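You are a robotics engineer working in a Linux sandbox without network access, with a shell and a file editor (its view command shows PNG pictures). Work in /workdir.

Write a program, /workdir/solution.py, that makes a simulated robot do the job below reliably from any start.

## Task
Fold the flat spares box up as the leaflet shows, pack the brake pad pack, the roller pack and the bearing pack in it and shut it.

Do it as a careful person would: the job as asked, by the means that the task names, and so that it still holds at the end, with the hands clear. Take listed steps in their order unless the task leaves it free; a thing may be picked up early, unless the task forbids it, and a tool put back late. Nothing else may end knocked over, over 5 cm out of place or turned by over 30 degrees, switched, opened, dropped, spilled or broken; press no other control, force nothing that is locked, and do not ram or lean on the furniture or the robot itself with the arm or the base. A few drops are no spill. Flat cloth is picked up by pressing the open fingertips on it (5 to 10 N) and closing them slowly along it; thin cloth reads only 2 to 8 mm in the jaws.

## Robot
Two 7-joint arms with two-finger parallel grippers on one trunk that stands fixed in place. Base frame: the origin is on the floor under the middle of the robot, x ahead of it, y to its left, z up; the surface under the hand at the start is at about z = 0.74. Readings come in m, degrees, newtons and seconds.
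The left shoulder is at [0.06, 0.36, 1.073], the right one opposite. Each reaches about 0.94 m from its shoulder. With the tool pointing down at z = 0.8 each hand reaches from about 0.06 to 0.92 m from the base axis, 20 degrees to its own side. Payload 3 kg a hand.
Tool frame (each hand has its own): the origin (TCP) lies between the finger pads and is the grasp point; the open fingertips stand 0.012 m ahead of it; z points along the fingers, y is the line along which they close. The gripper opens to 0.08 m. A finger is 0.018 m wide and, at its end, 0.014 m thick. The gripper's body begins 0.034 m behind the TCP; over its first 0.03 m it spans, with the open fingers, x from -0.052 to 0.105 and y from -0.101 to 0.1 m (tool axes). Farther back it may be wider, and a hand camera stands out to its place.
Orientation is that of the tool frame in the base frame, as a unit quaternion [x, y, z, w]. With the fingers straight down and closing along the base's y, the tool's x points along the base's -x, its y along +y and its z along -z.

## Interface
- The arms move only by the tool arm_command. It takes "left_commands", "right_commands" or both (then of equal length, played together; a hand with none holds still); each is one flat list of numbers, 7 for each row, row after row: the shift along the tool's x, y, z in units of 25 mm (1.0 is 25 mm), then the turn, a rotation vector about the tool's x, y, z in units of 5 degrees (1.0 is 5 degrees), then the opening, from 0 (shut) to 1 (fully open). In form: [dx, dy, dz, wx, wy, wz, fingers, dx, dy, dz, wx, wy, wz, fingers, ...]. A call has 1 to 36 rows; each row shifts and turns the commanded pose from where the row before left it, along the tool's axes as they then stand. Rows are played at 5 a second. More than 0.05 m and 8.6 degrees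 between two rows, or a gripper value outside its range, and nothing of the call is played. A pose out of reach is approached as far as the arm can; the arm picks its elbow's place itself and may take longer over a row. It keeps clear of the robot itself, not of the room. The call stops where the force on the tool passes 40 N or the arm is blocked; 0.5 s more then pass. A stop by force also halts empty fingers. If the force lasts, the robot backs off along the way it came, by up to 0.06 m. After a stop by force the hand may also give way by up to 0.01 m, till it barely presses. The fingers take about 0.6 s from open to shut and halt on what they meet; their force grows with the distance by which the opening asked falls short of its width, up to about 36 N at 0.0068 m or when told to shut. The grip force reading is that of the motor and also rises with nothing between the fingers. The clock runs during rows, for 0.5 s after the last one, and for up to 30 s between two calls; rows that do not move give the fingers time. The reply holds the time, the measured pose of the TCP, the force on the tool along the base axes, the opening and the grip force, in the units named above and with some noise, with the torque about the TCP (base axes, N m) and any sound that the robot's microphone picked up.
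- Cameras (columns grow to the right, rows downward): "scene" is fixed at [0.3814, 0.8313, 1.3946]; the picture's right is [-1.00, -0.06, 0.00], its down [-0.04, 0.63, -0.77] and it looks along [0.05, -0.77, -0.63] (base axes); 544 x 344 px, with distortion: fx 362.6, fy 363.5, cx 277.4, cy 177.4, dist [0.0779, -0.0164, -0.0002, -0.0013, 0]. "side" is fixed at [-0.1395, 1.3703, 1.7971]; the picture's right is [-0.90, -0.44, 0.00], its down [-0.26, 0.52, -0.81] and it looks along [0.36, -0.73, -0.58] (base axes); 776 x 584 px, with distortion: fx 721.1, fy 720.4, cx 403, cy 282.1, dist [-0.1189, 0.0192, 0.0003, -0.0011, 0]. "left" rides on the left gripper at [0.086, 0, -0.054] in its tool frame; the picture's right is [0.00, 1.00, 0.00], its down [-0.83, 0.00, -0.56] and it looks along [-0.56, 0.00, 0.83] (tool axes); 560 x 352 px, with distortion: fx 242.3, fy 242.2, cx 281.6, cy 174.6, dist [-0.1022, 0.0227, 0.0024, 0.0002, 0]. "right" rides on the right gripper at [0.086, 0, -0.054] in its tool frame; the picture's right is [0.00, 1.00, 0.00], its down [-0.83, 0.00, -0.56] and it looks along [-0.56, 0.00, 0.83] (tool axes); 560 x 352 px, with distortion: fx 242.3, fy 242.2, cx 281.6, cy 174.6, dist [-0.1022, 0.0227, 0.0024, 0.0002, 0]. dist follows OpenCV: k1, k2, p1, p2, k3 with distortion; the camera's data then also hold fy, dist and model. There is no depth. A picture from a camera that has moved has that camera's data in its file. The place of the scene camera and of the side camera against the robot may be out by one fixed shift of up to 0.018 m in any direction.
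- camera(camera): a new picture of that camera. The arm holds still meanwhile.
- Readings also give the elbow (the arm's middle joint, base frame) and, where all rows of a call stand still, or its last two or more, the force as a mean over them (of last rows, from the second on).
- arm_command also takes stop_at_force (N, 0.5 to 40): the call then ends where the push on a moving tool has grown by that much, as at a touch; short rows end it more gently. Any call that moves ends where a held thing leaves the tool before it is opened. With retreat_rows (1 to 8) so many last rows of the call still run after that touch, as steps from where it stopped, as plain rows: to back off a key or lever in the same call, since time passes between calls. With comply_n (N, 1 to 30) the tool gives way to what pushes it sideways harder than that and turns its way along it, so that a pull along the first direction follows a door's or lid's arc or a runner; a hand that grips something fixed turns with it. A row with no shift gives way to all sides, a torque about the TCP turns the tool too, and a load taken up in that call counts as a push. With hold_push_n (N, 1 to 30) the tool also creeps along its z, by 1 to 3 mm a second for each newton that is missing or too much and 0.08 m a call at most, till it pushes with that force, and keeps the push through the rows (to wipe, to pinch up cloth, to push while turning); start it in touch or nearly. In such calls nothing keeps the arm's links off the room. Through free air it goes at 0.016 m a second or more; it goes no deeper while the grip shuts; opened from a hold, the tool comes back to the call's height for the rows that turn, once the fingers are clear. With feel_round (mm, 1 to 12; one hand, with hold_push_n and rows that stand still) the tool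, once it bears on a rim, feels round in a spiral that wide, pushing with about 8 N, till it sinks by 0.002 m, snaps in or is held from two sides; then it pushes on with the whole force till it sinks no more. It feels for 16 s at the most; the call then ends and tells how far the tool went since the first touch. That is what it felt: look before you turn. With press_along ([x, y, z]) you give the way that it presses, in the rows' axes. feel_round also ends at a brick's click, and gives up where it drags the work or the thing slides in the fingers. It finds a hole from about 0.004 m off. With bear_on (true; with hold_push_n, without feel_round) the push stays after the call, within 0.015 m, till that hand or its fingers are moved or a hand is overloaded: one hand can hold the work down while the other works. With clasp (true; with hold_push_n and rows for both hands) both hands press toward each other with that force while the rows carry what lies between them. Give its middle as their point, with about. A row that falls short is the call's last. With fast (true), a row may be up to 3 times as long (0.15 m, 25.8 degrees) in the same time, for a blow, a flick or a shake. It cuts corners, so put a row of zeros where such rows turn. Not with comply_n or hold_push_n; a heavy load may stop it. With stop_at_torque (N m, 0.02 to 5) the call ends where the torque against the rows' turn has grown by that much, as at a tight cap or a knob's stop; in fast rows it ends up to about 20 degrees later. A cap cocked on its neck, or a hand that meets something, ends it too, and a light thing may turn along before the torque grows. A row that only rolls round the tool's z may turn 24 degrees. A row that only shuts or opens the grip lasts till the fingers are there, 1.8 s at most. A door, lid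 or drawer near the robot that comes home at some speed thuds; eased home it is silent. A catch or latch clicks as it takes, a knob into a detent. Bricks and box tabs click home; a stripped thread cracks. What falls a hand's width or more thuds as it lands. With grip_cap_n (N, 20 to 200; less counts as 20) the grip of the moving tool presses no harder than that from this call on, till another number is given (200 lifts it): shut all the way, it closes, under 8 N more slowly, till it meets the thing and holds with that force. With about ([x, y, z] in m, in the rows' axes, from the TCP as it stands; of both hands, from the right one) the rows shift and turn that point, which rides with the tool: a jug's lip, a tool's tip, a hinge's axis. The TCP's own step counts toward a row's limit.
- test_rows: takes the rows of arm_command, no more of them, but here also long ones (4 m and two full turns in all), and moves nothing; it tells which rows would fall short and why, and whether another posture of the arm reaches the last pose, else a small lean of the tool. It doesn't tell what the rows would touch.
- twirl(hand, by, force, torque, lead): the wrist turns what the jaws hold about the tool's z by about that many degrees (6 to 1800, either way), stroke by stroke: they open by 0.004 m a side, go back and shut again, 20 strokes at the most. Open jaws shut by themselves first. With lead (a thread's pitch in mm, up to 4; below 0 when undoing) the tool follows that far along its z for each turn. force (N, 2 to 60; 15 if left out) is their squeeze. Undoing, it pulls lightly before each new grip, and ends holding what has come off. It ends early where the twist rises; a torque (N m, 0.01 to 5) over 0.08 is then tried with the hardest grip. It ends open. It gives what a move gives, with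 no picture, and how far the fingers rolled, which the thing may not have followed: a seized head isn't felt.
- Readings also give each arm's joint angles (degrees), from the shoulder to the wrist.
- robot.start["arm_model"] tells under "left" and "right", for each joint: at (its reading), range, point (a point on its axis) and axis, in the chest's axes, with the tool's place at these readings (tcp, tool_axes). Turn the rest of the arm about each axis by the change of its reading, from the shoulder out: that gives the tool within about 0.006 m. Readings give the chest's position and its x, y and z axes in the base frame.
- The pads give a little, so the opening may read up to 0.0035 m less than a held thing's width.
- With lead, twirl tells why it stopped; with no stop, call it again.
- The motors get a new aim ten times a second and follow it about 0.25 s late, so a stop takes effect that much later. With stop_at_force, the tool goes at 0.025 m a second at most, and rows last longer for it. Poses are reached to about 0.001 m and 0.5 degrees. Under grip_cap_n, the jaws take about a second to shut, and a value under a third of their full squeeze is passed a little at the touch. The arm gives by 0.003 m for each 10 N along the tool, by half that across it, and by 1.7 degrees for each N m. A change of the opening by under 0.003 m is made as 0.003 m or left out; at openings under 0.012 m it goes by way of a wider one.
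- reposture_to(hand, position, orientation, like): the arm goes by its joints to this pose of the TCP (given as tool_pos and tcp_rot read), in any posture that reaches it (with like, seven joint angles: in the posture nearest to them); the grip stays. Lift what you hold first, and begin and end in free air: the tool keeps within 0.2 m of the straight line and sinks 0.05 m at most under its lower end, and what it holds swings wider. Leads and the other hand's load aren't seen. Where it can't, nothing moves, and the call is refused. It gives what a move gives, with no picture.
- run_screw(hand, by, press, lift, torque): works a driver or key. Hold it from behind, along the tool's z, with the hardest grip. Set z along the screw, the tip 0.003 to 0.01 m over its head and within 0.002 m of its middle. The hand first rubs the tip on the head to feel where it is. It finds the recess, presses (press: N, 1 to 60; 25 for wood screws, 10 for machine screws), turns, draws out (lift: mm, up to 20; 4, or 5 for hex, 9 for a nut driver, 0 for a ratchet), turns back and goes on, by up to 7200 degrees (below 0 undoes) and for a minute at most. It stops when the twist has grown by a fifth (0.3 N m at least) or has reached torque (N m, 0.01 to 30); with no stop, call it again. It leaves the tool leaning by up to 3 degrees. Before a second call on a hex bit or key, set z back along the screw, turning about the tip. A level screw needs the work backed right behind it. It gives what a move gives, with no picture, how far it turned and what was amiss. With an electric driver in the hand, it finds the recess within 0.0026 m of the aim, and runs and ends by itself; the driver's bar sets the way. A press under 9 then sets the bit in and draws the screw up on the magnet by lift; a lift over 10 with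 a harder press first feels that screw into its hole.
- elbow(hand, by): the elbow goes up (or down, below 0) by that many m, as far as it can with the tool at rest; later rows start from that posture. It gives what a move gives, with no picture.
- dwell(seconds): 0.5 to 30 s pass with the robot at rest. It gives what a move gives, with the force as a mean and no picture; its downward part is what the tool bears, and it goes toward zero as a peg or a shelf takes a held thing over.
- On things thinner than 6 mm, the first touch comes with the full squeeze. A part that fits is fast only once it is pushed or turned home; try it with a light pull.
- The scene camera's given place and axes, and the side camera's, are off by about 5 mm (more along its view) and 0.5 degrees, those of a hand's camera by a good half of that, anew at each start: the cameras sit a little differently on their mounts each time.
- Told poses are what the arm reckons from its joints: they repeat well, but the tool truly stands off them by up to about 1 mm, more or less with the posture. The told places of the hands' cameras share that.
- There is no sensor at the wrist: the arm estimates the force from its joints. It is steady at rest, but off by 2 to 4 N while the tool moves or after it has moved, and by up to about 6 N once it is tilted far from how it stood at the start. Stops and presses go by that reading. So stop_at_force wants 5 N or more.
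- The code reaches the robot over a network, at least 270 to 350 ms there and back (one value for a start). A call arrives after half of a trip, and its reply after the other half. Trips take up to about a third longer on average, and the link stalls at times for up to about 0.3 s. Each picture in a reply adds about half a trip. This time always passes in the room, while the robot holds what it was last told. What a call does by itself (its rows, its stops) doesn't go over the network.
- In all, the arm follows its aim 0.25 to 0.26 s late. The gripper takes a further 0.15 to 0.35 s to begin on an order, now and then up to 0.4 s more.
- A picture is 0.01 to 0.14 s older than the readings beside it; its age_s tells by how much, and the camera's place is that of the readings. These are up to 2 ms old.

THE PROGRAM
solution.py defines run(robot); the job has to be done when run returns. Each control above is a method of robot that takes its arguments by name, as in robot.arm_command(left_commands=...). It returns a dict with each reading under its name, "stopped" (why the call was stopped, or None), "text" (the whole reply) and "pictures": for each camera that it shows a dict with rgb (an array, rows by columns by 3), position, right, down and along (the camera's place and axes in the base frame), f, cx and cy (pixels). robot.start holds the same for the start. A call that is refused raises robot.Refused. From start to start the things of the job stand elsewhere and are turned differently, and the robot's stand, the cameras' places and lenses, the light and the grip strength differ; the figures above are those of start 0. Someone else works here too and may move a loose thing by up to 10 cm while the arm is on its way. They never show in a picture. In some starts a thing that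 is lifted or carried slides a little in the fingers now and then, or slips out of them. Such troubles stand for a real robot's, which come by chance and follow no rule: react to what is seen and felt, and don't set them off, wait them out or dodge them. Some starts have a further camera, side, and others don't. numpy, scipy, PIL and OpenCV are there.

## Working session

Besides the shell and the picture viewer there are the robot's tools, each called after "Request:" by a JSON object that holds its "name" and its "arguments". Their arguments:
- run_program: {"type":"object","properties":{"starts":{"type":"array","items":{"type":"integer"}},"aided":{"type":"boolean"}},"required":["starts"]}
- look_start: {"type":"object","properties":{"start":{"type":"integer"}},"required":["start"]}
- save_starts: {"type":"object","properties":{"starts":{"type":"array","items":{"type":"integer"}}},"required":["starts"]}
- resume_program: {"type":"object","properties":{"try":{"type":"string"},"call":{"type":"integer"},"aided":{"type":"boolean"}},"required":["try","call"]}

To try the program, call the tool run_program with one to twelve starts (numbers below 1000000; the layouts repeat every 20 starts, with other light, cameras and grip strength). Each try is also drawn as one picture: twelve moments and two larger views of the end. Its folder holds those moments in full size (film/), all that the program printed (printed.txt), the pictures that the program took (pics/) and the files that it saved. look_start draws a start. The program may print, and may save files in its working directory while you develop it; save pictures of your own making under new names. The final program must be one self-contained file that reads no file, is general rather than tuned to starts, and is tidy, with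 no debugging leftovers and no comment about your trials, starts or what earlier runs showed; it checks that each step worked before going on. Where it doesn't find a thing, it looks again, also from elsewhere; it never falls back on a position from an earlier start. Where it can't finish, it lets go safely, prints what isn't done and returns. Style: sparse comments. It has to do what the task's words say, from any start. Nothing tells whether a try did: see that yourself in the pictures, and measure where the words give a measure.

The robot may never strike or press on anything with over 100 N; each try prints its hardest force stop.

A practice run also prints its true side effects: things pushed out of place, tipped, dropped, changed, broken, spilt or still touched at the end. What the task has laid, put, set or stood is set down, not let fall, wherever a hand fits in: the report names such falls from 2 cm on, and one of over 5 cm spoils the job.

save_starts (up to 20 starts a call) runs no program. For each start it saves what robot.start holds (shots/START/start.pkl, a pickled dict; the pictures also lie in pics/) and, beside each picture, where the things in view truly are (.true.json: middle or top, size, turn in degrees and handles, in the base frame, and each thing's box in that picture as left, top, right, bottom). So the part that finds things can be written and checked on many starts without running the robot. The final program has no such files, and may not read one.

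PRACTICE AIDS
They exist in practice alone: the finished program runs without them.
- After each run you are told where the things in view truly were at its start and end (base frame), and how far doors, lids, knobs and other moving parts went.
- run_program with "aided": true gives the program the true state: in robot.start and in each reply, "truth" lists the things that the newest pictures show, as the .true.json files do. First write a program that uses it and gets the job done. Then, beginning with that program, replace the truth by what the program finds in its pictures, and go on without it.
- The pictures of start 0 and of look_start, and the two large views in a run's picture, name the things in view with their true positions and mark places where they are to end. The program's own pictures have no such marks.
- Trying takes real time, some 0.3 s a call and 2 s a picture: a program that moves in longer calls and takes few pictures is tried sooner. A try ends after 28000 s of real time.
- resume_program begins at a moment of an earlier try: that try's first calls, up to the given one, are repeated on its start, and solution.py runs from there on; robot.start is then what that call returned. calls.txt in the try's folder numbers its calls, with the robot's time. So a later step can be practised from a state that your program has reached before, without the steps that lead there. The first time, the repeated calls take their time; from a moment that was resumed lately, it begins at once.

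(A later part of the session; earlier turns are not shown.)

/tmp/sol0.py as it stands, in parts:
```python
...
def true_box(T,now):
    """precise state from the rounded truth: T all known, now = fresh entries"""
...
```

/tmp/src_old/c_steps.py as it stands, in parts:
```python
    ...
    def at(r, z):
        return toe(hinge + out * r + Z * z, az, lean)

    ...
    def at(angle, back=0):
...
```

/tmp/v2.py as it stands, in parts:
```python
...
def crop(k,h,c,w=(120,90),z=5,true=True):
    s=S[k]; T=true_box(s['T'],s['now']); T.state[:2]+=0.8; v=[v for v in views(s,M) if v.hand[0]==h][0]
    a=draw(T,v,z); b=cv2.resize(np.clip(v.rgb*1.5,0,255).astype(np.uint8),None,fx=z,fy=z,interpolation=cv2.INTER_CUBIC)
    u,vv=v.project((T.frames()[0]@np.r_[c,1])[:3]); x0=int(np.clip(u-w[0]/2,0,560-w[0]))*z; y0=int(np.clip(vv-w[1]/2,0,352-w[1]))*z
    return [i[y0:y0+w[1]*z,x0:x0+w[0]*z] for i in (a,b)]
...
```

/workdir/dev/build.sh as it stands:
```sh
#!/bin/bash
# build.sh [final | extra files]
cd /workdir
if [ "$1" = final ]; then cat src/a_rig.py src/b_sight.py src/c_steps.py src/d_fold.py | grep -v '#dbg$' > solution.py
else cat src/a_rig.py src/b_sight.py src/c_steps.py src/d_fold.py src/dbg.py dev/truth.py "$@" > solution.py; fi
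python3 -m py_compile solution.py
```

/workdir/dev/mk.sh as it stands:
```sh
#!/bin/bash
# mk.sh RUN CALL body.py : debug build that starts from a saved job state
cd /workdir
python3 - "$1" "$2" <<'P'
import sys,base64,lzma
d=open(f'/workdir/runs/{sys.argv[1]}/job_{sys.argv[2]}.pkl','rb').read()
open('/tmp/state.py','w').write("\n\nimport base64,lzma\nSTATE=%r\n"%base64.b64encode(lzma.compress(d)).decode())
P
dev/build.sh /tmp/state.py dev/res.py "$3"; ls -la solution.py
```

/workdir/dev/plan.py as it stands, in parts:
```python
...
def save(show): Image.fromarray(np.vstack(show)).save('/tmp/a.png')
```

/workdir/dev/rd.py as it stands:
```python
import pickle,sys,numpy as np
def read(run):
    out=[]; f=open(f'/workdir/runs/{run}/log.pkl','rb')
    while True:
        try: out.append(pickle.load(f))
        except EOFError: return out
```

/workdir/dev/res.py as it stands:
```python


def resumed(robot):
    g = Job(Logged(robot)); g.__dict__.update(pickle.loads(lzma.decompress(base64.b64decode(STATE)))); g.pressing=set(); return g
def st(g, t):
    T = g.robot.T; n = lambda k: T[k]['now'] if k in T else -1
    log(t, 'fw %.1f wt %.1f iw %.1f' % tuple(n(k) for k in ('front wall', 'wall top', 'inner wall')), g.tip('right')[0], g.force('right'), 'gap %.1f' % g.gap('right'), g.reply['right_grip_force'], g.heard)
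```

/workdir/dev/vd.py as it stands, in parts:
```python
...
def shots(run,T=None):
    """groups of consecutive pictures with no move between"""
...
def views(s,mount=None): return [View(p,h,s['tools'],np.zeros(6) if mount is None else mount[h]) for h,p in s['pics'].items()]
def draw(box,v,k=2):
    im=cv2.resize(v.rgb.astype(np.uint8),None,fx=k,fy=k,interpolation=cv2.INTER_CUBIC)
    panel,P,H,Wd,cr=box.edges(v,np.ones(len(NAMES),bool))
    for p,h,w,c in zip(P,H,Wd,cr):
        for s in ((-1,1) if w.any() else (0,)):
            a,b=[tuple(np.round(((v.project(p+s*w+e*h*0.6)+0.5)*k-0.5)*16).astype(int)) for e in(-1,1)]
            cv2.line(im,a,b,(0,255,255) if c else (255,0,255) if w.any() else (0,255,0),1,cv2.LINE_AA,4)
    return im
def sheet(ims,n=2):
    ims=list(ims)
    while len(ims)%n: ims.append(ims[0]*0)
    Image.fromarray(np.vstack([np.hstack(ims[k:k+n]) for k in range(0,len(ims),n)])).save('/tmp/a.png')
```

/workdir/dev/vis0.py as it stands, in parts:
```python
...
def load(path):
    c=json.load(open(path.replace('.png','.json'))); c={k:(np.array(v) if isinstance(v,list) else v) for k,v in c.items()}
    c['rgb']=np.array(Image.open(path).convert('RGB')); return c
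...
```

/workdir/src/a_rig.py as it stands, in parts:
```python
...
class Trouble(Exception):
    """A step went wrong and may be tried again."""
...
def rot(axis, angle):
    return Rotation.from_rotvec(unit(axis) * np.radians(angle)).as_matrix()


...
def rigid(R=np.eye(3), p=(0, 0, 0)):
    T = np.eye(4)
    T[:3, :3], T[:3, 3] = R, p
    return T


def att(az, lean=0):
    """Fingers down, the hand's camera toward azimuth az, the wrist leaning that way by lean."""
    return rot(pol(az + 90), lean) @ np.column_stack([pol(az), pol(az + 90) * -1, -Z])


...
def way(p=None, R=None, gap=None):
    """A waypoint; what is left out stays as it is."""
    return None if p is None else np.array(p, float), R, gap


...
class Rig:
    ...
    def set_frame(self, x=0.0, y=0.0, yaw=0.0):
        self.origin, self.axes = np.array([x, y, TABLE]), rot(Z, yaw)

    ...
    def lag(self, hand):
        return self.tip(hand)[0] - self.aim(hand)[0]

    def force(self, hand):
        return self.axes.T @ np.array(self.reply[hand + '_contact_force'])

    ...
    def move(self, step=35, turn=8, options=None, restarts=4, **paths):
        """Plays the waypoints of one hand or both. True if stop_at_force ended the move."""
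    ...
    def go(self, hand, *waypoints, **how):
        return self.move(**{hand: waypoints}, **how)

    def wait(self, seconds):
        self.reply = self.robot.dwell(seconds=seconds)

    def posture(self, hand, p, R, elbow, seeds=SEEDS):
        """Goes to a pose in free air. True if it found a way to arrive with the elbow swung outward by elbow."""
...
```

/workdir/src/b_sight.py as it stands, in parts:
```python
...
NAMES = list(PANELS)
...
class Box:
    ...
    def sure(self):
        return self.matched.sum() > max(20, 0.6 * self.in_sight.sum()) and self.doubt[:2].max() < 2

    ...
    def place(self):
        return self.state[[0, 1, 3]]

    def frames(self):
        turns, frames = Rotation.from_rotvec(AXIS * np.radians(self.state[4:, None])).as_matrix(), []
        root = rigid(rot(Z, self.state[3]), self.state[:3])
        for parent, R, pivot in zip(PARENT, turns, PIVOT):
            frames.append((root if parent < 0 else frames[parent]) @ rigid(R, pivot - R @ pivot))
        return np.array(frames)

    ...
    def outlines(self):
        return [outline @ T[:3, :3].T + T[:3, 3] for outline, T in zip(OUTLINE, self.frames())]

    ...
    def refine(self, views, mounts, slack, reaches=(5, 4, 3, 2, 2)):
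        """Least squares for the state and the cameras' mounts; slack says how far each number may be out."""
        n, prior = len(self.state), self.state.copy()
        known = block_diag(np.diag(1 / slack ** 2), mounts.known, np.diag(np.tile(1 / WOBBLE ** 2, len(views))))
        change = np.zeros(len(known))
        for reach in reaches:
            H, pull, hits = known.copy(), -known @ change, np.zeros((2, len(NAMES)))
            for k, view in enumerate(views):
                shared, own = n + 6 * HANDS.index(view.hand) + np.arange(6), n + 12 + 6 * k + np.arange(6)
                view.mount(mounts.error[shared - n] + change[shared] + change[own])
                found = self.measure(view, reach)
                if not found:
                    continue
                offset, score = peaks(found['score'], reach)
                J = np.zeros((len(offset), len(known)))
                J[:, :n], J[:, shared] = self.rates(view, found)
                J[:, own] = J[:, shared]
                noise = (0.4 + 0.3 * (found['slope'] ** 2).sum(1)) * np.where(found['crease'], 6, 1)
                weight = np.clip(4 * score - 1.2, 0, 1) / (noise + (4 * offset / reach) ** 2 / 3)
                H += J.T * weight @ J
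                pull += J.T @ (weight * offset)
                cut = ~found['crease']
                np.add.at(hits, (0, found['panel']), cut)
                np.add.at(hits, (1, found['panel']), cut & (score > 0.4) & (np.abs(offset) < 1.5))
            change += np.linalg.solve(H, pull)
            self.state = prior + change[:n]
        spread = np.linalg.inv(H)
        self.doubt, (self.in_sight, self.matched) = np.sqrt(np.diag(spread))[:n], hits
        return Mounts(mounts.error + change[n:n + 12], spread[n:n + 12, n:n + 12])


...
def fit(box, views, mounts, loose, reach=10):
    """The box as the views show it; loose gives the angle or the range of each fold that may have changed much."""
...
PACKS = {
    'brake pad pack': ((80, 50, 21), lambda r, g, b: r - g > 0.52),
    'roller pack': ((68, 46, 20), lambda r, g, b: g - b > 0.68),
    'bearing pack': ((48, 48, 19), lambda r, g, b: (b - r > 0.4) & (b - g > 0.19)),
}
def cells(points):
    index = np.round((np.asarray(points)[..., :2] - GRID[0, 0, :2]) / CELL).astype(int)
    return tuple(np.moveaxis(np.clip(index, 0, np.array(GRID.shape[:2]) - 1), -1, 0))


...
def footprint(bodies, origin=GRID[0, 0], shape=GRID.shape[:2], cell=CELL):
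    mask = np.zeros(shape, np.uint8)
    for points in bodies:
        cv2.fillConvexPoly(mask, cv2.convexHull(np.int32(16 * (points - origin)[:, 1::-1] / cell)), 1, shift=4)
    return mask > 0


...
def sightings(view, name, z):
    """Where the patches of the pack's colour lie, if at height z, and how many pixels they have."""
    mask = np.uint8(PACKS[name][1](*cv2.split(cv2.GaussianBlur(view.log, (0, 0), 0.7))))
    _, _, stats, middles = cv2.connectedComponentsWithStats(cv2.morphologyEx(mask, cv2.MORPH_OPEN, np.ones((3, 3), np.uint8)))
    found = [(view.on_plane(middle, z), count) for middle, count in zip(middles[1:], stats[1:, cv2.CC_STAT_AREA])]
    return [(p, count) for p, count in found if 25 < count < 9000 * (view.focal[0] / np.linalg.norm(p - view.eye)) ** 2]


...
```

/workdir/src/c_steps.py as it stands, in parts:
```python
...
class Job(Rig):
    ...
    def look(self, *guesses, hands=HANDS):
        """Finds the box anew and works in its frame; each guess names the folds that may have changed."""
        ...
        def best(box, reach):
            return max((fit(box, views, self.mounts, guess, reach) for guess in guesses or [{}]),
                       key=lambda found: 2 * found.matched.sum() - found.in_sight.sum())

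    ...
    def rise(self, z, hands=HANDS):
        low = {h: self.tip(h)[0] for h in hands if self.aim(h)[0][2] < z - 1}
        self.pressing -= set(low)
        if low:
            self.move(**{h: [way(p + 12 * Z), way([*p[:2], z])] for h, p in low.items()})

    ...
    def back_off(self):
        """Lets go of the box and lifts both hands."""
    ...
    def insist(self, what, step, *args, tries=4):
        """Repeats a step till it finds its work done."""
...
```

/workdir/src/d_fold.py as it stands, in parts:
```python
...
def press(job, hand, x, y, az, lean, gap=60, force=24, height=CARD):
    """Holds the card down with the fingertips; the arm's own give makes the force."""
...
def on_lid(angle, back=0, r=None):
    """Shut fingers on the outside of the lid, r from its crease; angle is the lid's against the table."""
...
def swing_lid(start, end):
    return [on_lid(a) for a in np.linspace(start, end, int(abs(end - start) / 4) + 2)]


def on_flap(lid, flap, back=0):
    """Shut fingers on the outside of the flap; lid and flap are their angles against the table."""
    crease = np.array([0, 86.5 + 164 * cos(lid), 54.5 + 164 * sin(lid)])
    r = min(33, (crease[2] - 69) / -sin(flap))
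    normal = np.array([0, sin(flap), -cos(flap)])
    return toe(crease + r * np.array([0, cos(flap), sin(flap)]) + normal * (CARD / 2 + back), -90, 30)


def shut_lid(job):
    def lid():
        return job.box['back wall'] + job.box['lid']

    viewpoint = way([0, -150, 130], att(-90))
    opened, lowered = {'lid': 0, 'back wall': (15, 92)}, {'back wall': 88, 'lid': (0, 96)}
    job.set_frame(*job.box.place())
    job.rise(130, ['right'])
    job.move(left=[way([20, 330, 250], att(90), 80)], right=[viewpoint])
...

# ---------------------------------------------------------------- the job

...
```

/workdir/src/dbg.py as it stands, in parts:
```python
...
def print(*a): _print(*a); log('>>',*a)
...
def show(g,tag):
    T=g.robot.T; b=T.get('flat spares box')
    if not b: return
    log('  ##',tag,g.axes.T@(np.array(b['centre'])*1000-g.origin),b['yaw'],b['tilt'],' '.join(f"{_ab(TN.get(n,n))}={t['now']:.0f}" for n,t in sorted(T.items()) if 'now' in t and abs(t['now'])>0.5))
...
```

View /tmp/a.png

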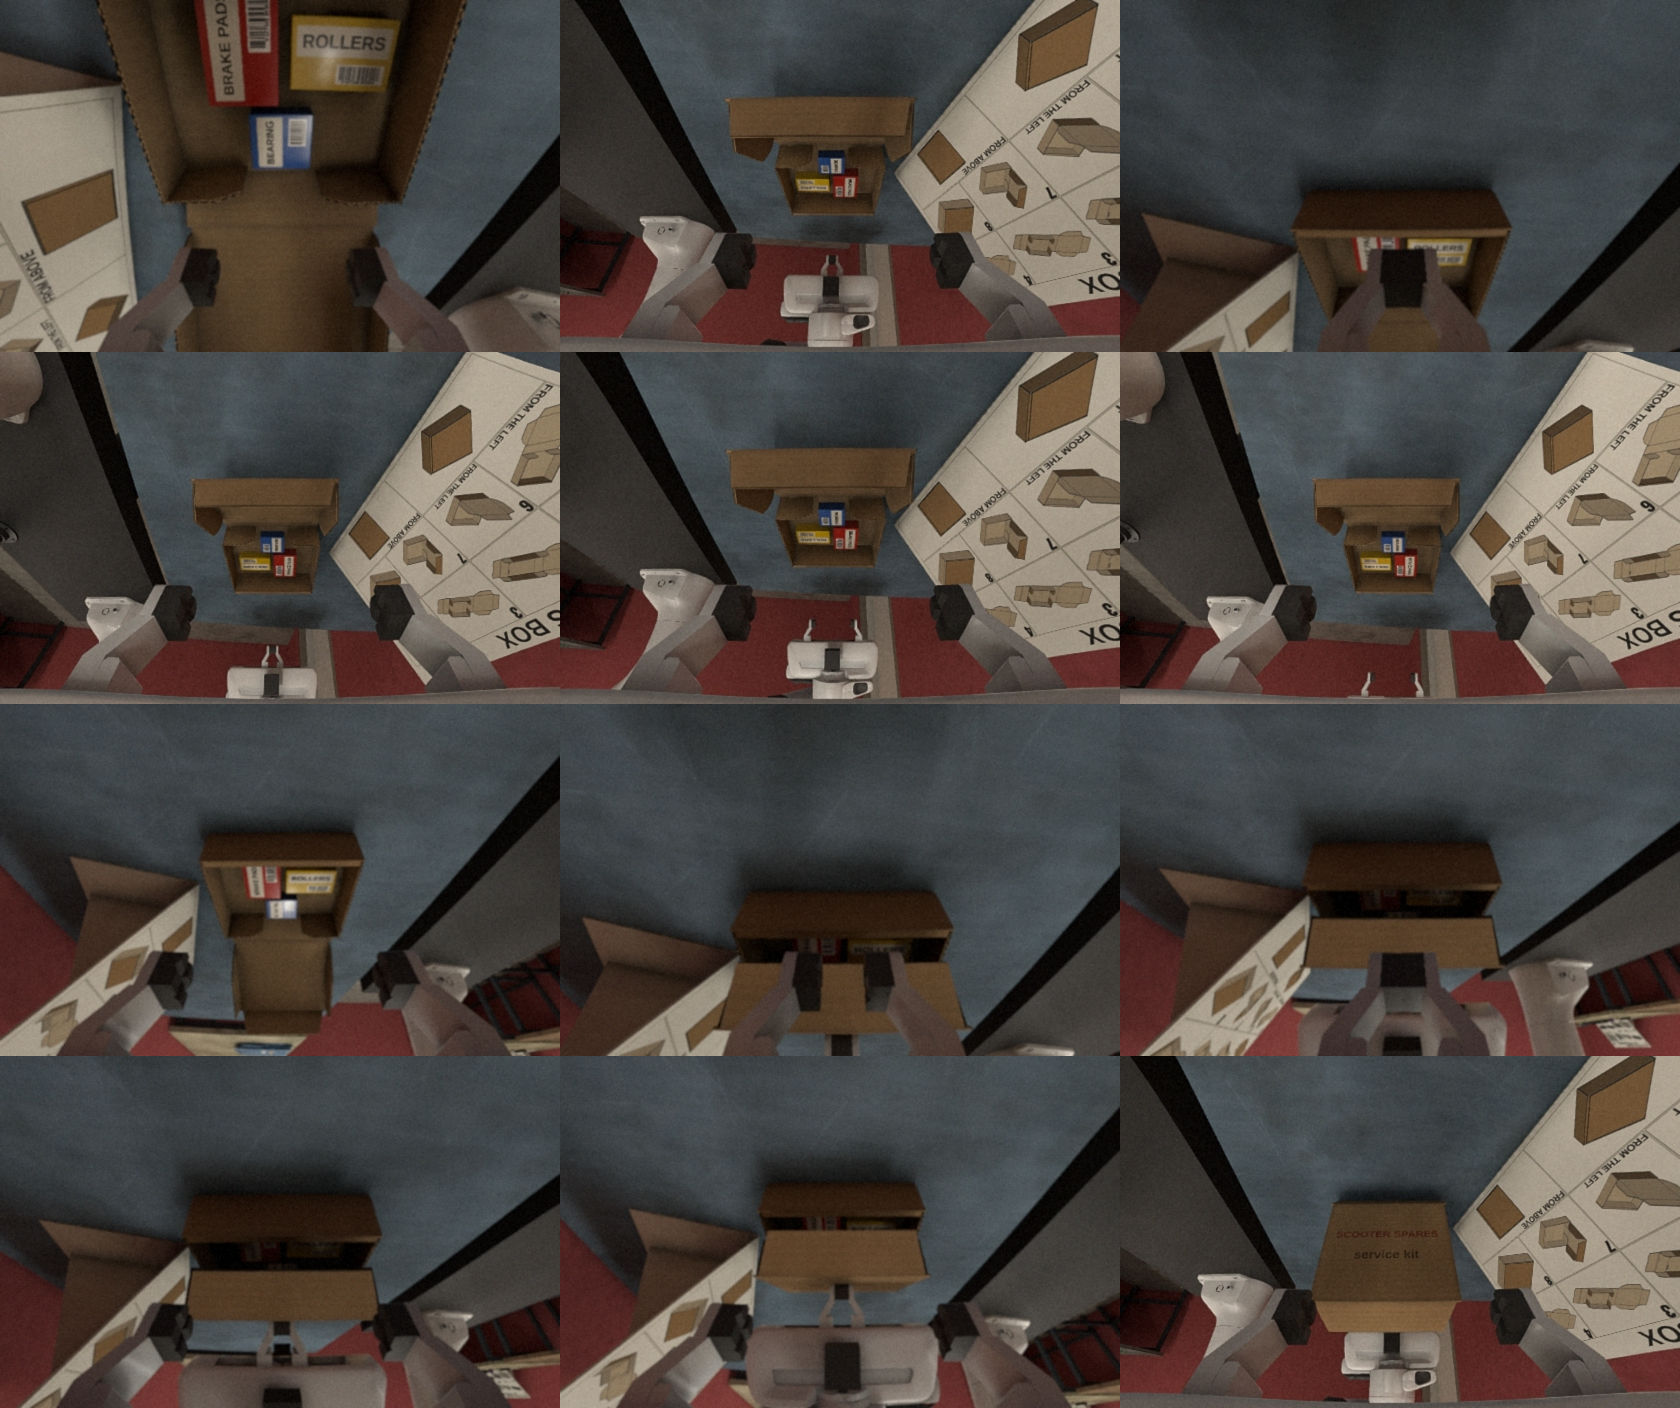

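```bash
cd /workdir; ls runs/076_start0/film; python3 -c "
from PIL import Image
im=Image.open('runs/076_start0/film.png'); print(im.size)
w,h=im.size
im.crop((0,int(h*0.55),w,h)).save('/tmp/a.png')"
```

```text
00_0s.png
01_40s.png
02_73s.png
03_110s.png
04_160s.png
05_226s.png
06_325s.png
07_459s.png
08_639s.png
09_753s.png
10_879s.png
11_991s.png
(1280, 1000)
```

View /tmp/a.png

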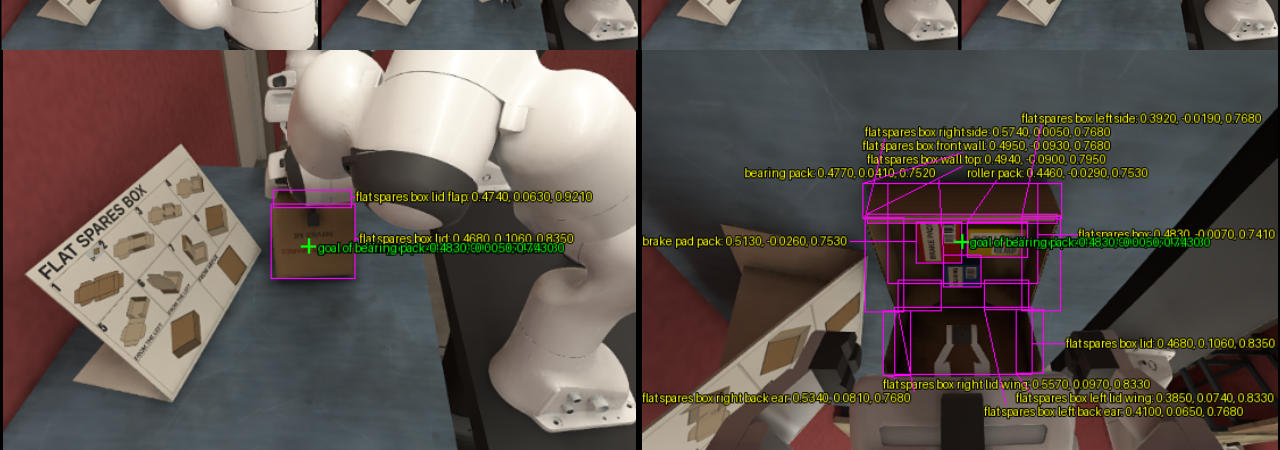

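```bash
cd /workdir; cat > /tmp/v1.py <<'E'
import sys; sys.path.insert(0,'/workdir/dev')
exec(open('/workdir/dev/vd.py').read())
def log(*a): pass
S=shots('076_start0')
ims=[]
for s in S:
    T=s['T']; b=T['flat spares box']; O=np.array([*b['centre'][:2],.74])*1000; A=rot(Z,b['yaw'])
    print(s['i'],[(n,t['now'],(A.T@(np.array(t['centre'])*1000-O))[1:],(A.T@(np.array(t['pivot'])*1000-O))[1:]) for n,t in s['now'].items() if n in('lid','lid flap','back wall')])
for s in (S[-4],S[-1]):
    B=true_box(s['T'],{'flat spares box':0}); print(s['i'],B.state)
    for v in views(s): ims.append(draw(B,v,2)[100:,200:900])
sheet(ims,2)
E
python3 /tmp/v1.py
```

```text
0 [('lid flap', 63.3, array([268.6, 137. ]), array([270.5, 115. ])), ('back wall', 32.7, array([109.,  16.]), array([86.8,  1. ])), ('lid', -1.1, array([201.,  73.]), array([131.2,  30. ]))]
2 [('lid flap', 63.3, array([268.6, 137. ]), array([270.5, 115. ])), ('lid', -1.1, array([201.,  73.]), array([131.2,  30. ]))]
5 [('lid flap', 63.3, array([268.6, 137. ]), array([270.5, 115. ])), ('lid', -1.1, array([201.,  73.]), array([131.2,  30. ]))]
8 [('lid flap', 63.3, array([268.6, 137. ]), array([270.5, 115. ])), ('lid', -1.1, array([201.,  73.]), array([131.2,  30. ]))]
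11 [('lid flap', 63.3, array([268.6, 137. ]), array([270.5, 115. ])), ('lid', -1.1, array([201.,  73.]), array([131.2,  30. ]))]
29 [('lid', 65.0, array([12.2, 88. ]), array([85.7, 54. ])), ('lid flap', 63.3, array([-79.6, 108. ]), array([-62.5, 122. ]))]
31 [('lid', 65.0, array([12.2, 88. ]), array([85.7, 54. ])), ('lid flap', 63.3, array([-79.6, 108. ]), array([-62.5, 122. ]))]
33 [('lid', 64.9, array([12.2, 88. ]), array([85.7, 54. ])), ('lid flap', 63.3, array([-79.6, 109. ]), array([-62.5, 122. ]))]
35 [('lid', 64.9, array([12.2, 88. ]), array([85.7, 54. ])), ('lid flap', 63.3, array([-79.6, 109. ]), array([-62.5, 122. ]))]
38 [('lid flap', 63.2, array([119.1, 215. ]), array([137.2, 203. ])), ('lid', 36.3, array([130.1, 122. ]), array([122.,  41.]))]
41 [('lid flap', 63.2, array([119.1, 215. ]), array([137.2, 203. ])), ('lid', 36.3, array([130.1, 122. ]), array([122.,  41.]))]
44 [('lid flap', 63.2, array([119.1, 215. ]), array([137.2, 203. ])), ('lid', 36.3, array([130.1, 122. ]), array([122.,  41.]))]
47 [('lid flap', 63.2, array([119.1, 215. ]), array([137.2, 203. ])), ('lid', 36.3, array([130.1, 122. ]), array([122.,  41.]))]Traceback (most recent call last):
  File "/tmp/v1.py", line 10, in <module>
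    B=true_box(s['T'],{'flat spares box':0}); print(s['i'],B.state)
  File "<string>", line 10, in true_box
TypeError: argument of type 'int' is not iterable
```

View /tmp/a.png

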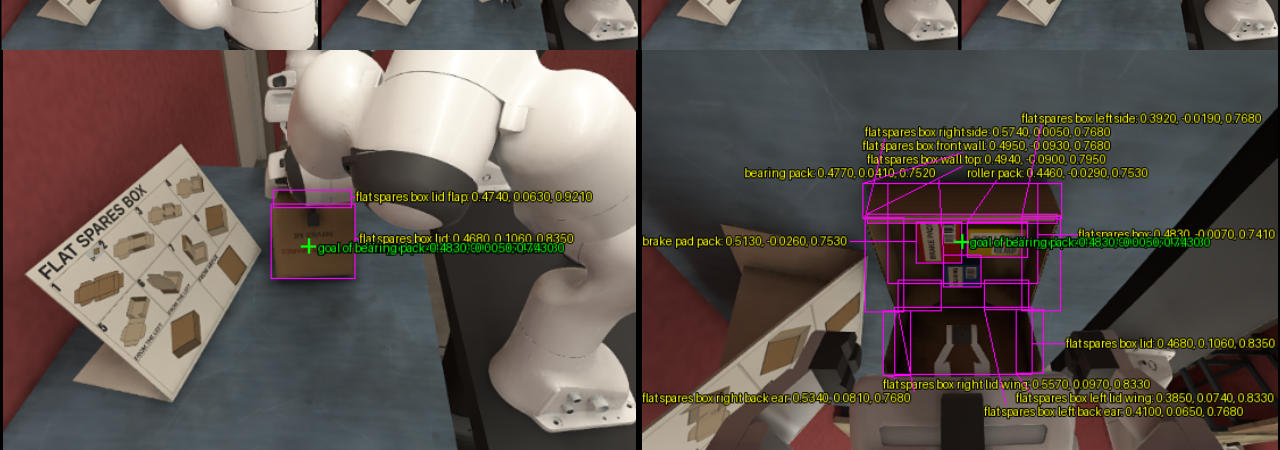

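```bash
cd /workdir; python3 - <<'E'
import re
s=open('src/b_sight.py').read()
s=s.replace("""                cut = ~found['crease']
                np.add.at(hits, (0, found['panel']), cut)
                np.add.at(hits, (1, found['panel']), cut & (score > 0.4) & (np.abs(offset) < 1.5))
""","""                counts = np.where(found['crease'], CW, 1)
                np.add.at(hits, (0, found['panel']), counts)
                np.add.at(hits, (1, found['panel']), counts * (score > 0.4) * (np.abs(offset) < 1.5))
""")
open('/tmp/b_test.py','w').write(s)
E
cat > /tmp/v2.py <<'E'
import sys,pickle,types,glob,time; sys.path.insert(0,'/workdir/dev')
exec(open('/workdir/dev/vd.py').read()); exec(open('/tmp/b_test.py').read())
def log(*a): pass
exec(open('/workdir/src/c_steps.py').read())
_m=sys.modules['sol']=types.ModuleType('sol')
for _c in (Mounts,Box,Table,Bench,Pack,Load): setattr(_m,_c.__name__,_c)
J=pickle.load(open('runs/074_start0/job_420.pkl','rb'))
S=shots('076_start0')
G=[{'lid':a,'back wall':(15,92)} for a in range(0,96,8)]
for s in S[1:]:
    V=views(s,J['mounts']); out=[]
    for CW in (0,0.5):
        t=time.time()
        F=[fit(J['box'],V,J['mounts'],g) for g in G]
        F.sort(key=lambda f:-(2*f.matched.sum()-f.in_sight.sum()))
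        out.append(' | '.join('%.0f,%.0f %.0f/%.0f'%(f['back wall'],f['lid'],f.matched.sum(),f.in_sight.sum()) for f in F[:3])+' %s %.1f'%(F[0].place(),F[0].doubt[:2].max()))
    print(s['i'],list(s['pics']),'%.1fs'%(time.time()-t),*out,sep='\n    ')
E
python3 /tmp/v2.py
```

```text
2
    ['left', 'right']
    4.1s
    32,0 102/137 | 22,13 100/139 | 27,6 95/137 [481.6  10.4   7.7] 0.7
    32,0 152/192 | 22,13 143/187 | 27,6 138/186 [481.6  10.4   7.7] 0.7
5
    ['left', 'right']
    5.0s
    26,7 108/160 | 21,14 109/162 | 32,0 106/159 [481.4  10.8   7.8] 0.8
    32,0 163/226 | 26,7 158/218 | 21,14 157/219 [481.4  10.9   7.8] 0.8
8
    ['left', 'right']
    6.0s
    32,0 167/214 | 24,10 165/214 | 28,5 159/211 [481.6  11.    7.8] 0.7
    32,0 234/293 | 24,10 224/284 | 28,5 223/289 [481.6  11.    7.8] 0.7
11
    ['left', 'right']
    5.8s
    27,7 162/213 | 22,13 159/212 | 32,0 156/211 [481.7  10.7   7.8] 0.8
    27,7 226/288 | 22,13 223/286 | 32,0 226/296 [481.7  10.7   7.8] 0.8
29
    ['right']
    1.4s
    91,89 21/28 | 82,81 25/37 | 15,0 22/34 [480.9   8.1   7.7] 0.9
    91,89 40/52 | 82,81 39/56 | 91,65 33/46 [480.9   8.1   7.7] 0.9
31
    ['right']
    2.1s
    87,69 40/51 | 82,75 38/54 | 92,63 35/50 [481.2   6.8   7.4] 0.9
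    87,69 56/74 | 92,63 52/73 | 82,75 52/77 [481.2   6.8   7.4] 0.9
33
    ['right']
    2.3s
    86,70 34/44 | 80,84 33/45 | 92,63 30/42 [481.    7.2   7.6] 1.0
    86,70 54/70 | 92,63 50/68 | 79,77 49/70 [481.    7.2   7.6] 1.0
35
    ['right']
    2.3s
    90,65 37/48 | 87,69 36/47 | 84,77 32/47 [481.1   7.6   7.5] 1.0
    90,65 54/74 | 87,69 52/73 | 84,77 44/76 [481.1   7.6   7.5] 1.0
38
    ['left', 'right']
    4.0s
    47,88 34/51 | 59,19 33/52 | 45,40 32/50 [481.2   7.6   7.2] 0.8
    44,42 76/98 | 48,36 74/96 | 45,40 74/98 [481.6   5.9   7.1] 0.8
41
    ['left', 'right']
    4.7s
    41,46 62/81 | 48,36 62/82 | 46,39 62/82 [481.4   6.5   7.5] 0.9
    48,36 115/139 | 46,39 115/139 | 44,42 108/132 [481.4   7.    7.5] 0.8
44
    ['left', 'right']
    5.3s
    53,27 67/97 | 44,42 67/98 | 62,9 69/103 [481.    6.5   7.7] 0.9
    44,42 124/164 | 45,40 122/165 | 48,36 119/163 [481.5   6.1   7.5] 0.8
47
    ['left', 'right']
    5.7s
    53,28 77/104 | 44,41 78/107 | 48,36 77/106 [481.7   6.3   7.7] 0.9
    46,39 140/177 | 48,36 140/176 | 44,41 135/172 [481.8   6.5   7.6] 0.9
```

```bash
cd /workdir; python3 - <<'E'
s=open('src/b_sight.py').read()
s=s.replace("""                cut = ~found['crease']
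                np.add.at(hits, (0, found['panel']), cut)
                np.add.at(hits, (1, found['panel']), cut & (score > 0.4) & (np.abs(offset) < 1.5))
""","""                counts = np.where(found['crease'], 0.5, 1)
                hits += counts.sum(), counts @ ((score > 0.4) & (np.abs(offset) < 1.5))
""").replace("np.zeros((2, len(NAMES)))","np.zeros(2)").replace("self.matched.sum() > max(20, 0.6 * self.in_sight.sum())","self.matched > max(20, 0.6 * self.in_sight)")
open('src/b_sight.py','w').write(s)
s=open('src/c_steps.py').read()
s=s.replace("2 * found.matched.sum() - found.in_sight.sum()","2 * found.matched - found.in_sight")
open('src/c_steps.py','w').write(s)
s=open('src/d_fold.py').read()
a=s.index("def shut_lid(job):"); b=s.index("# ---------------------------------------------------------------- the job")
s=s[:a]+'''SHUT = {'back wall': 89, 'lid': (80, 96), 'flap': 90}
AJAR = [{'lid': angle, 'back wall': (15, 92), 'flap': (40, 100)} for angle in range(0, 72, 12)]
BEFORE_BOX = way([0, -170, 210], att(-90, 12), 80)


def lid_angle(job):
    return job.box['back wall'] + job.box['lid']


def is_shut(job):
    job.move(left=[way([20, 330, 300], att(90, 10), 80)], right=[BEFORE_BOX])
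    views, tray = job.look(SHUT, *AJAR), footprint(job.box.outlines()[:1])
    return lid_angle(job) > 175 and not any(
        tray[cells(spot)] for view in views for name in PACKS for spot, _ in sightings(view, name, 20))


def lower_lid(job):
    """Gets behind the lid and pushes it over till its flap hangs above the front wall."""
    into_lid = np.linalg.inv(job.box.frames()[NAMES.index('lid')]) @ rigid(rot(Z, job.box.state[3]), job.box.state[:3])
    start = next((a for a in range(156, 20, -2) if (into_lid @ [*on_lid(a)[0], 1])[2] < -14), 20)
    p, R, _ = on_lid(start, r=190) if start < 60 else on_lid(start, 20)
    job.posture('left', p + 60 * Z, R, 60)
    if start < 112:
        press(job, 'right', 0, -83.4, -90, 8, height=55.5)
        job.wait(4)
    job.go('left', way(p, R, 0))
    job.go('left', *swing_lid(start, max(start, 112)), step=10)
    job.rise(75, ['right'])
    job.go('right', BEFORE_BOX)
    job.go('left', *swing_lid(max(start, 112), 156), step=10)
    job.look({'back wall': 89, 'lid': (55, 80), 'flap': (40, 100)}, *AJAR[:5], hands=['right'])
    if lid_angle(job) < 140:
        raise Trouble('the lid has slipped off the fingers')


def shut_lid(job):
    job.set_frame(*job.box.place())
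    job.rise(130, ['right'])
    if is_shut(job):
        return True
    lower_lid(job)
    flap = lid_angle(job) + job.box['flap']
    job.go('left', on_lid(156))
    job.go('right', way([0, -150, 130], att(-90, 30), 0), on_flap(156, flap, 25), on_flap(156, flap, 5),
           *[on_flap(156, a) for a in np.linspace(flap, 266, 10)])
    job.views(['right']); show(job, '266') #dbg
    angles = np.linspace(156, 169, 6)
    job.move(left=[on_lid(a) for a in angles], right=[on_flap(a, min(272, a + 110)) for a in angles])
    job.views(['right']); show(job, '169') #dbg
    job.go('right', on_flap(169, 272, 15), BEFORE_BOX)
    job.views(['right']); show(job, '169b') #dbg
    job.go('left', *swing_lid(169, 182), step=3)
    job.views(['right']); show(job, '182'); log(job.lag('left'), job.force('left')) #dbg
    job.wait(8)
    job.go('left', *swing_lid(182, 165), way([0, 150, 200], att(90), 80))
    job.wait(5)
    return is_shut(job)


'''+s[b:]
open('src/d_fold.py','w').write(s)
E
sed -i 's/\.matched\.sum()/.matched/g; s/\.in_sight\.sum()/.in_sight/g' src/*.py
cat > /tmp/b1.py <<'E'
def run(robot):
    g=job=resumed(robot)
    log(is_shut(g)); lower_lid(g); g.back_off()
    g.insist('shut the lid',shut_lid)
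    log('again',shut_lid(g))
E
dev/mk.sh 074_start0 420 /tmp/b1.py
```

```text
-rw-r--r-- 1 agent agent 156742 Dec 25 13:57 solution.py
```

Request:
{"name": "resume_program", "arguments": {"try": "074_start0", "call": 415, "aided": true}}

```text
start 0: the program crashed; ended at 905 s after 1 calls; force stops 0; side effects: none; picture: runs/077_start0/film.png
truly, at the start (base frame, m): flat spares box middle [0.424, 0.101, 0.741], turned 28.0 degrees; brake pad pack middle [0.5, -0.187, 0.75], turned 162.0 degrees; flat spares box inside top [0.424, 0.102, 0.743], turned 28.0 degrees; roller pack middle [0.398, -0.166, 0.75], turned -122.0 degrees; bearing pack middle [0.308, -0.127, 0.749], turned -135.0 degrees; flat spares box right side middle [0.528, 0.157, 0.741], turned to 0.0 degrees (shut 90.0, open 0.0); flat spares box right front ear middle [0.582, 0.057, 0.741], turned to -0.0 degrees (shut 90.0, open 0.0); flat spares box front wall middle [0.478, 0.001, 0.741], turned to -0.0 degrees (shut 90.0, open 0.0); leaflet middle [0.738, 0.221, 0.873], turned -100.0 degrees; flat spares box right back ear middle [0.475, 0.256, 0.741], turned to 0.0 degrees (shut 90.0, open 0.0); flat spares box wall top middle [0.492, -0.025, 0.741], turned to -0.0 degrees (shut 90.0, open 0.0); flat spares box back wall middle [0.371, 0.2, 0.741], turned to -0.0 degrees (shut 90.0, open 0.0); flat spares box inner wall middle [0.506, -0.051, 0.741], turned to -0.0 degrees (shut 90.0, open 0.0); flat spares box left side middle [0.32, 0.045, 0.741], turned to 0.0 degrees (shut 90.0, open 0.0); flat spares box left front ear middle [0.374, -0.054, 0.741], turned to -0.0 degrees (shut 90.0, open 0.0); flat spares box left back ear middle [0.267, 0.144, 0.741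], turned to 0.0 degrees (shut 90.0, open 0.0)
truly, at the end (base frame, m): flat spares box middle [0.482, 0.01, 0.741], turned 8.0 degrees; brake pad pack middle [0.512, -0.009, 0.753], turned -82.0 degrees; flat spares box inside top [0.481, 0.012, 0.743], turned 8.0 degrees; roller pack middle [0.444, -0.012, 0.753], turned -173.0 degrees; bearing pack middle [0.476, 0.058, 0.752], turned -82.0 degrees; flat spares box left side middle [0.391, -0.002, 0.768], turned to 89.7 degrees (shut 90.0, open 0.0); flat spares box left back ear middle [0.408, 0.085, 0.768], turned to 87.4 degrees (shut 90.0, open 0.0); flat spares box left front ear middle [0.431, -0.081, 0.768], turned to 89.6 degrees (shut 90.0, open 0.0); flat spares box wall top middle [0.493, -0.073, 0.795], turned to 87.5 degrees (shut 90.0, open 0.0); flat spares box left lid wing middle [0.369, 0.19, 0.832], turned to 90.4 degrees (shut 90.0, open 0.0); flat spares box inner wall middle [0.492, -0.069, 0.769], turned to 91.7 degrees (shut 90.0, open 0.0); flat spares box front wall middle [0.493, -0.076, 0.768], turned to 89.5 degrees (shut 90.0, open 0.0); flat spares box lid flap middle [0.445, 0.276, 0.877], turned to 63.3 degrees (shut 90.0, open 0.0); flat spares box back wall middle [0.467, 0.118, 0.756], turned to 32.7 degrees (shut 90.0, open 0.0); flat spares box right back ear middle [0.532, 0.1, 0.768], turned to 92.6 degrees (shut 90.0, open 0.0); flat spares box lid middle [0.454, 0.209, 0.813], turned to -1.1 degrees (shut 90.0, open 0.0)
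truly, parts that move: flat spares box right side turns from 90 (shut) to 0 (open) degrees: 0 at the start, 0 to 89.7 on the way, 89.7 at the end; flat spares box right front ear turns from 90 (shut) to 0 (open) degrees: -0 at the start, -0 to -0 on the way, -0 at the end; flat spares box front wall turns from 90 (shut) to 0 (open) degrees: -0 at the start, -0 to 89.5 on the way, 89.5 at the end; flat spares box right back ear turns from 90 (shut) to 0 (open) degrees: 0 at the start, 0 to 92.6 on the way, 92.6 at the end; flat spares box wall top turns from 90 (shut) to 0 (open) degrees: -0 at the start, -0 to 87.5 on the way, 87.5 at the end; flat spares box back wall turns from 90 (shut) to 0 (open) degrees: -0 at the start, -0 to 32.7 on the way, 32.7 at the end; flat spares box inner wall turns from 90 (shut) to 0 (open) degrees: -0 at the start, -0 to 91.7 on the way, 91.7 at the end; flat spares box left side turns from 90 (shut) to 0 (open) degrees: 0 at the start, 0 to 89.7 on the way, 89.7 at the end
Traceback (most recent call last):
  File "solution.py", line 1558, in run
    log(is_shut(g)); lower_lid(g); g.back_off()
        ~~~~~~~^^^
  File "solution.py", line 1392, in is_shut
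    job.move(left=[way([20, 330, 300], att(90, 10), 80)], right=[BEFORE_BOX])
    ~~~~~~~~^^^^^^^^^^^^^^^^^^^^^^^^^^^^^^^^^^^^^^^^^^^^^^^^^^^^^^^^^^^^^^^^^
  File "solution.py", line 202, in move
    raise Trouble(why)
<run_path>.Trouble: left hand out of reach, approached as far as the arm can
```

```bash
cd /workdir; cat runs/077_start0/trace.txt | cut -c1-200
```

```text
(no output)
```

```bash
cd /workdir; cat > /tmp/b1.py <<'E'
def run(robot):
    g=job=resumed(robot); g.set_frame(*g.box.place())
    log(is_shut(g)); lower_lid(g); g.back_off()
    g.insist('shut the lid',shut_lid)
    log('again',shut_lid(g))
E
dev/mk.sh 074_start0 420 /tmp/b1.py
```

```text
-rw-r--r-- 1 agent agent 156771 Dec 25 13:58 solution.py
```

Request:
{"name": "resume_program", "arguments": {"try": "074_start0", "call": 415, "aided": true}}

```text
start 0: the program crashed; ended at 947 s after 17 calls; force stops 0; side effects: spares box lid is still touched; picture: runs/078_start0/film.png
truly, at the start (base frame, m): flat spares box middle [0.424, 0.101, 0.741], turned 28.0 degrees; brake pad pack middle [0.5, -0.187, 0.75], turned 162.0 degrees; flat spares box inside top [0.424, 0.102, 0.743], turned 28.0 degrees; roller pack middle [0.398, -0.166, 0.75], turned -122.0 degrees; bearing pack middle [0.308, -0.127, 0.749], turned -135.0 degrees; flat spares box right side middle [0.528, 0.157, 0.741], turned to 0.0 degrees (shut 90.0, open 0.0); flat spares box right front ear middle [0.582, 0.057, 0.741], turned to -0.0 degrees (shut 90.0, open 0.0); flat spares box front wall middle [0.478, 0.001, 0.741], turned to -0.0 degrees (shut 90.0, open 0.0); leaflet middle [0.738, 0.221, 0.873], turned -100.0 degrees; flat spares box right back ear middle [0.475, 0.256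, 0.741], turned to 0.0 degrees (shut 90.0, open 0.0); flat spares box wall top middle [0.492, -0.025, 0.741], turned to -0.0 degrees (shut 90.0, open 0.0); flat spares box back wall middle [0.371, 0.2, 0.741], turned to -0.0 degrees (shut 90.0, open 0.0); flat spares box inner wall middle [0.506, -0.051, 0.741], turned to -0.0 degrees (shut 90.0, open 0.0); flat spares box left side middle [0.32, 0.045, 0.741], turned to 0.0 degrees (shut 90.0, open 0.0); flat spares box left front ear middle [0.374, -0.054, 0.741], turned to -0.0 degrees (shut 90.0, open 0.0); flat spares box left back ear middle [0.267, 0.144, 0.741], turned to 0.0 degrees (shut 90.0, open 0.0)
truly, at the end (base frame, m): flat spares box middle [0.485, -0.01, 0.741], turned 6.0 degrees; brake pad pack middle [0.515, -0.029, 0.753], turned -84.0 degrees; flat spares box inside top [0.485, -0.008, 0.743], turned 6.0 degrees; roller pack middle [0.447, -0.031, 0.753], turned -174.0 degrees; bearing pack middle [0.481, 0.038, 0.752], turned -84.0 degrees; flat spares box lid middle [0.484, 0.005, 0.835], turned to 59.9 degrees (shut 90.0, open 0.0); flat spares box lid flap middle [0.494, -0.083, 0.863], turned to 63.4 degrees (shut 90.0, open 0.0); flat spares box left lid wing middle [0.399, -0.018, 0.819], turned to 90.4 degrees (shut 90.0, open 0.0); flat spares box right lid wing middle [0.572, 0.002, 0.819], turned to 88.8 degrees (shut 90.0, open 0.0); flat spares box wall top middle [0.495, -0.093, 0.795], turned to 87.5 degrees (shut 90.0, open 0.0); flat spares box inner wall middle [0.494, -0.089, 0.769], turned to 91.8 degrees (shut 90.0, open 0.0); flat spares box back wall middle [0.476, 0.076, 0.768], turned to 90.5 degrees (shut 90.0, open 0.0); flat spares box front wall middle [0.495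, -0.096, 0.768], turned to 89.5 degrees (shut 90.0, open 0.0); flat spares box left side middle [0.394, -0.02, 0.768], turned to 89.7 degrees (shut 90.0, open 0.0); flat spares box right side middle [0.576, 0.0, 0.768], turned to 89.7 degrees (shut 90.0, open 0.0); flat spares box left back ear middle [0.414, 0.066, 0.768], turned to 90.0 degrees (shut 90.0, open 0.0)
truly, parts that move: flat spares box right side turns from 90 (shut) to 0 (open) degrees: 0 at the start, 0 to 89.7 on the way, 89.7 at the end; flat spares box right front ear turns from 90 (shut) to 0 (open) degrees: -0 at the start, -0 to -0 on the way, -0 at the end; flat spares box front wall turns from 90 (shut) to 0 (open) degrees: -0 at the start, -0 to 89.5 on the way, 89.5 at the end; flat spares box right back ear turns from 90 (shut) to 0 (open) degrees: 0 at the start, 0 to 92.6 on the way, 92.6 at the end; flat spares box wall top turns from 90 (shut) to 0 (open) degrees: -0 at the start, -0 to 87.5 on the way, 87.5 at the end; flat spares box back wall turns from 90 (shut) to 0 (open) degrees: -0 at the start, -0 to 90.5 on the way, 90.5 at the end; flat spares box inner wall turns from 90 (shut) to 0 (open) degrees: -0 at the start, -0 to 91.8 on the way, 91.8 at the end; flat spares box left side turns from 90 (shut) to 0 (open) degrees: 0 at the start, 0 to 89.7 on the way, 89.7 at the end
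Traceback (most recent call last):
  File "solution.py", line 1558, in run
    log(is_shut(g)); lower_lid(g); g.back_off()
                     ~~~~~~~~~^^^
  File "solution.py", line 1412, in lower_lid
    job.look({'back wall': 89, 'lid': (55, 80), 'flap': (40, 100)}, *AJAR[:5], hands=['right'])
    ~~~~~~~~^^^^^^^^^^^^^^^^^^^^^^^^^^^^^^^^^^^^^^^^^^^^^^^^^^^^^^^^^^^^^^^^^^^^^^^^^^^^^^^^^^^
  File "solution.py", line 1513, in _dlook
    r=_look(g,*a,**k); B=g.box; s=f"LOOK c{g.robot.n} t{g.reply['t']:.0f} {B.place()} {B.matched:.0f}/{B.in_sight:.0f}"
  File "solution.py", line 755, in look
    raise Trouble('the box is not seen where it should be')
<run_path>.Trouble: the box is not seen where it should be
```

```bash
cd /workdir; cat runs/078_start0/trace.txt | cut -c1-200
```

```text
LOOK c3 t904 [481.6  10.7   7.8] 210/276 err [0.1 0.7 0. ] ffe 0+84 nfe 90-6 bw 33-8 lid -1+10 f 63-3
False
  press right [-0.6  0.7 -0.8] [ 0.2  1.2 -2.5] -1.6
UNSURE [490.1   1.7  -0.    6.7  -0.4  86.4  95.1  92.7  87.2  85.4  83.5  89.8  88.   93.3  89.   57.6  92.5  92.8  79.3] 24.5 79.0 [1.  1.6 0.3 0.6]
find_box 0.52891016 6.6714221613292874 [484 -52   0]
LOST [486.  -42.3  -0.    6.1  -0.4  86.9  96.1  92.7  87.2  86.1  83.5  89.5  88.   93.3  88.6  57.1  92.5  92.8  44.7] 23.5 76.0 [1.2 1.8 0.3 0.5]
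```

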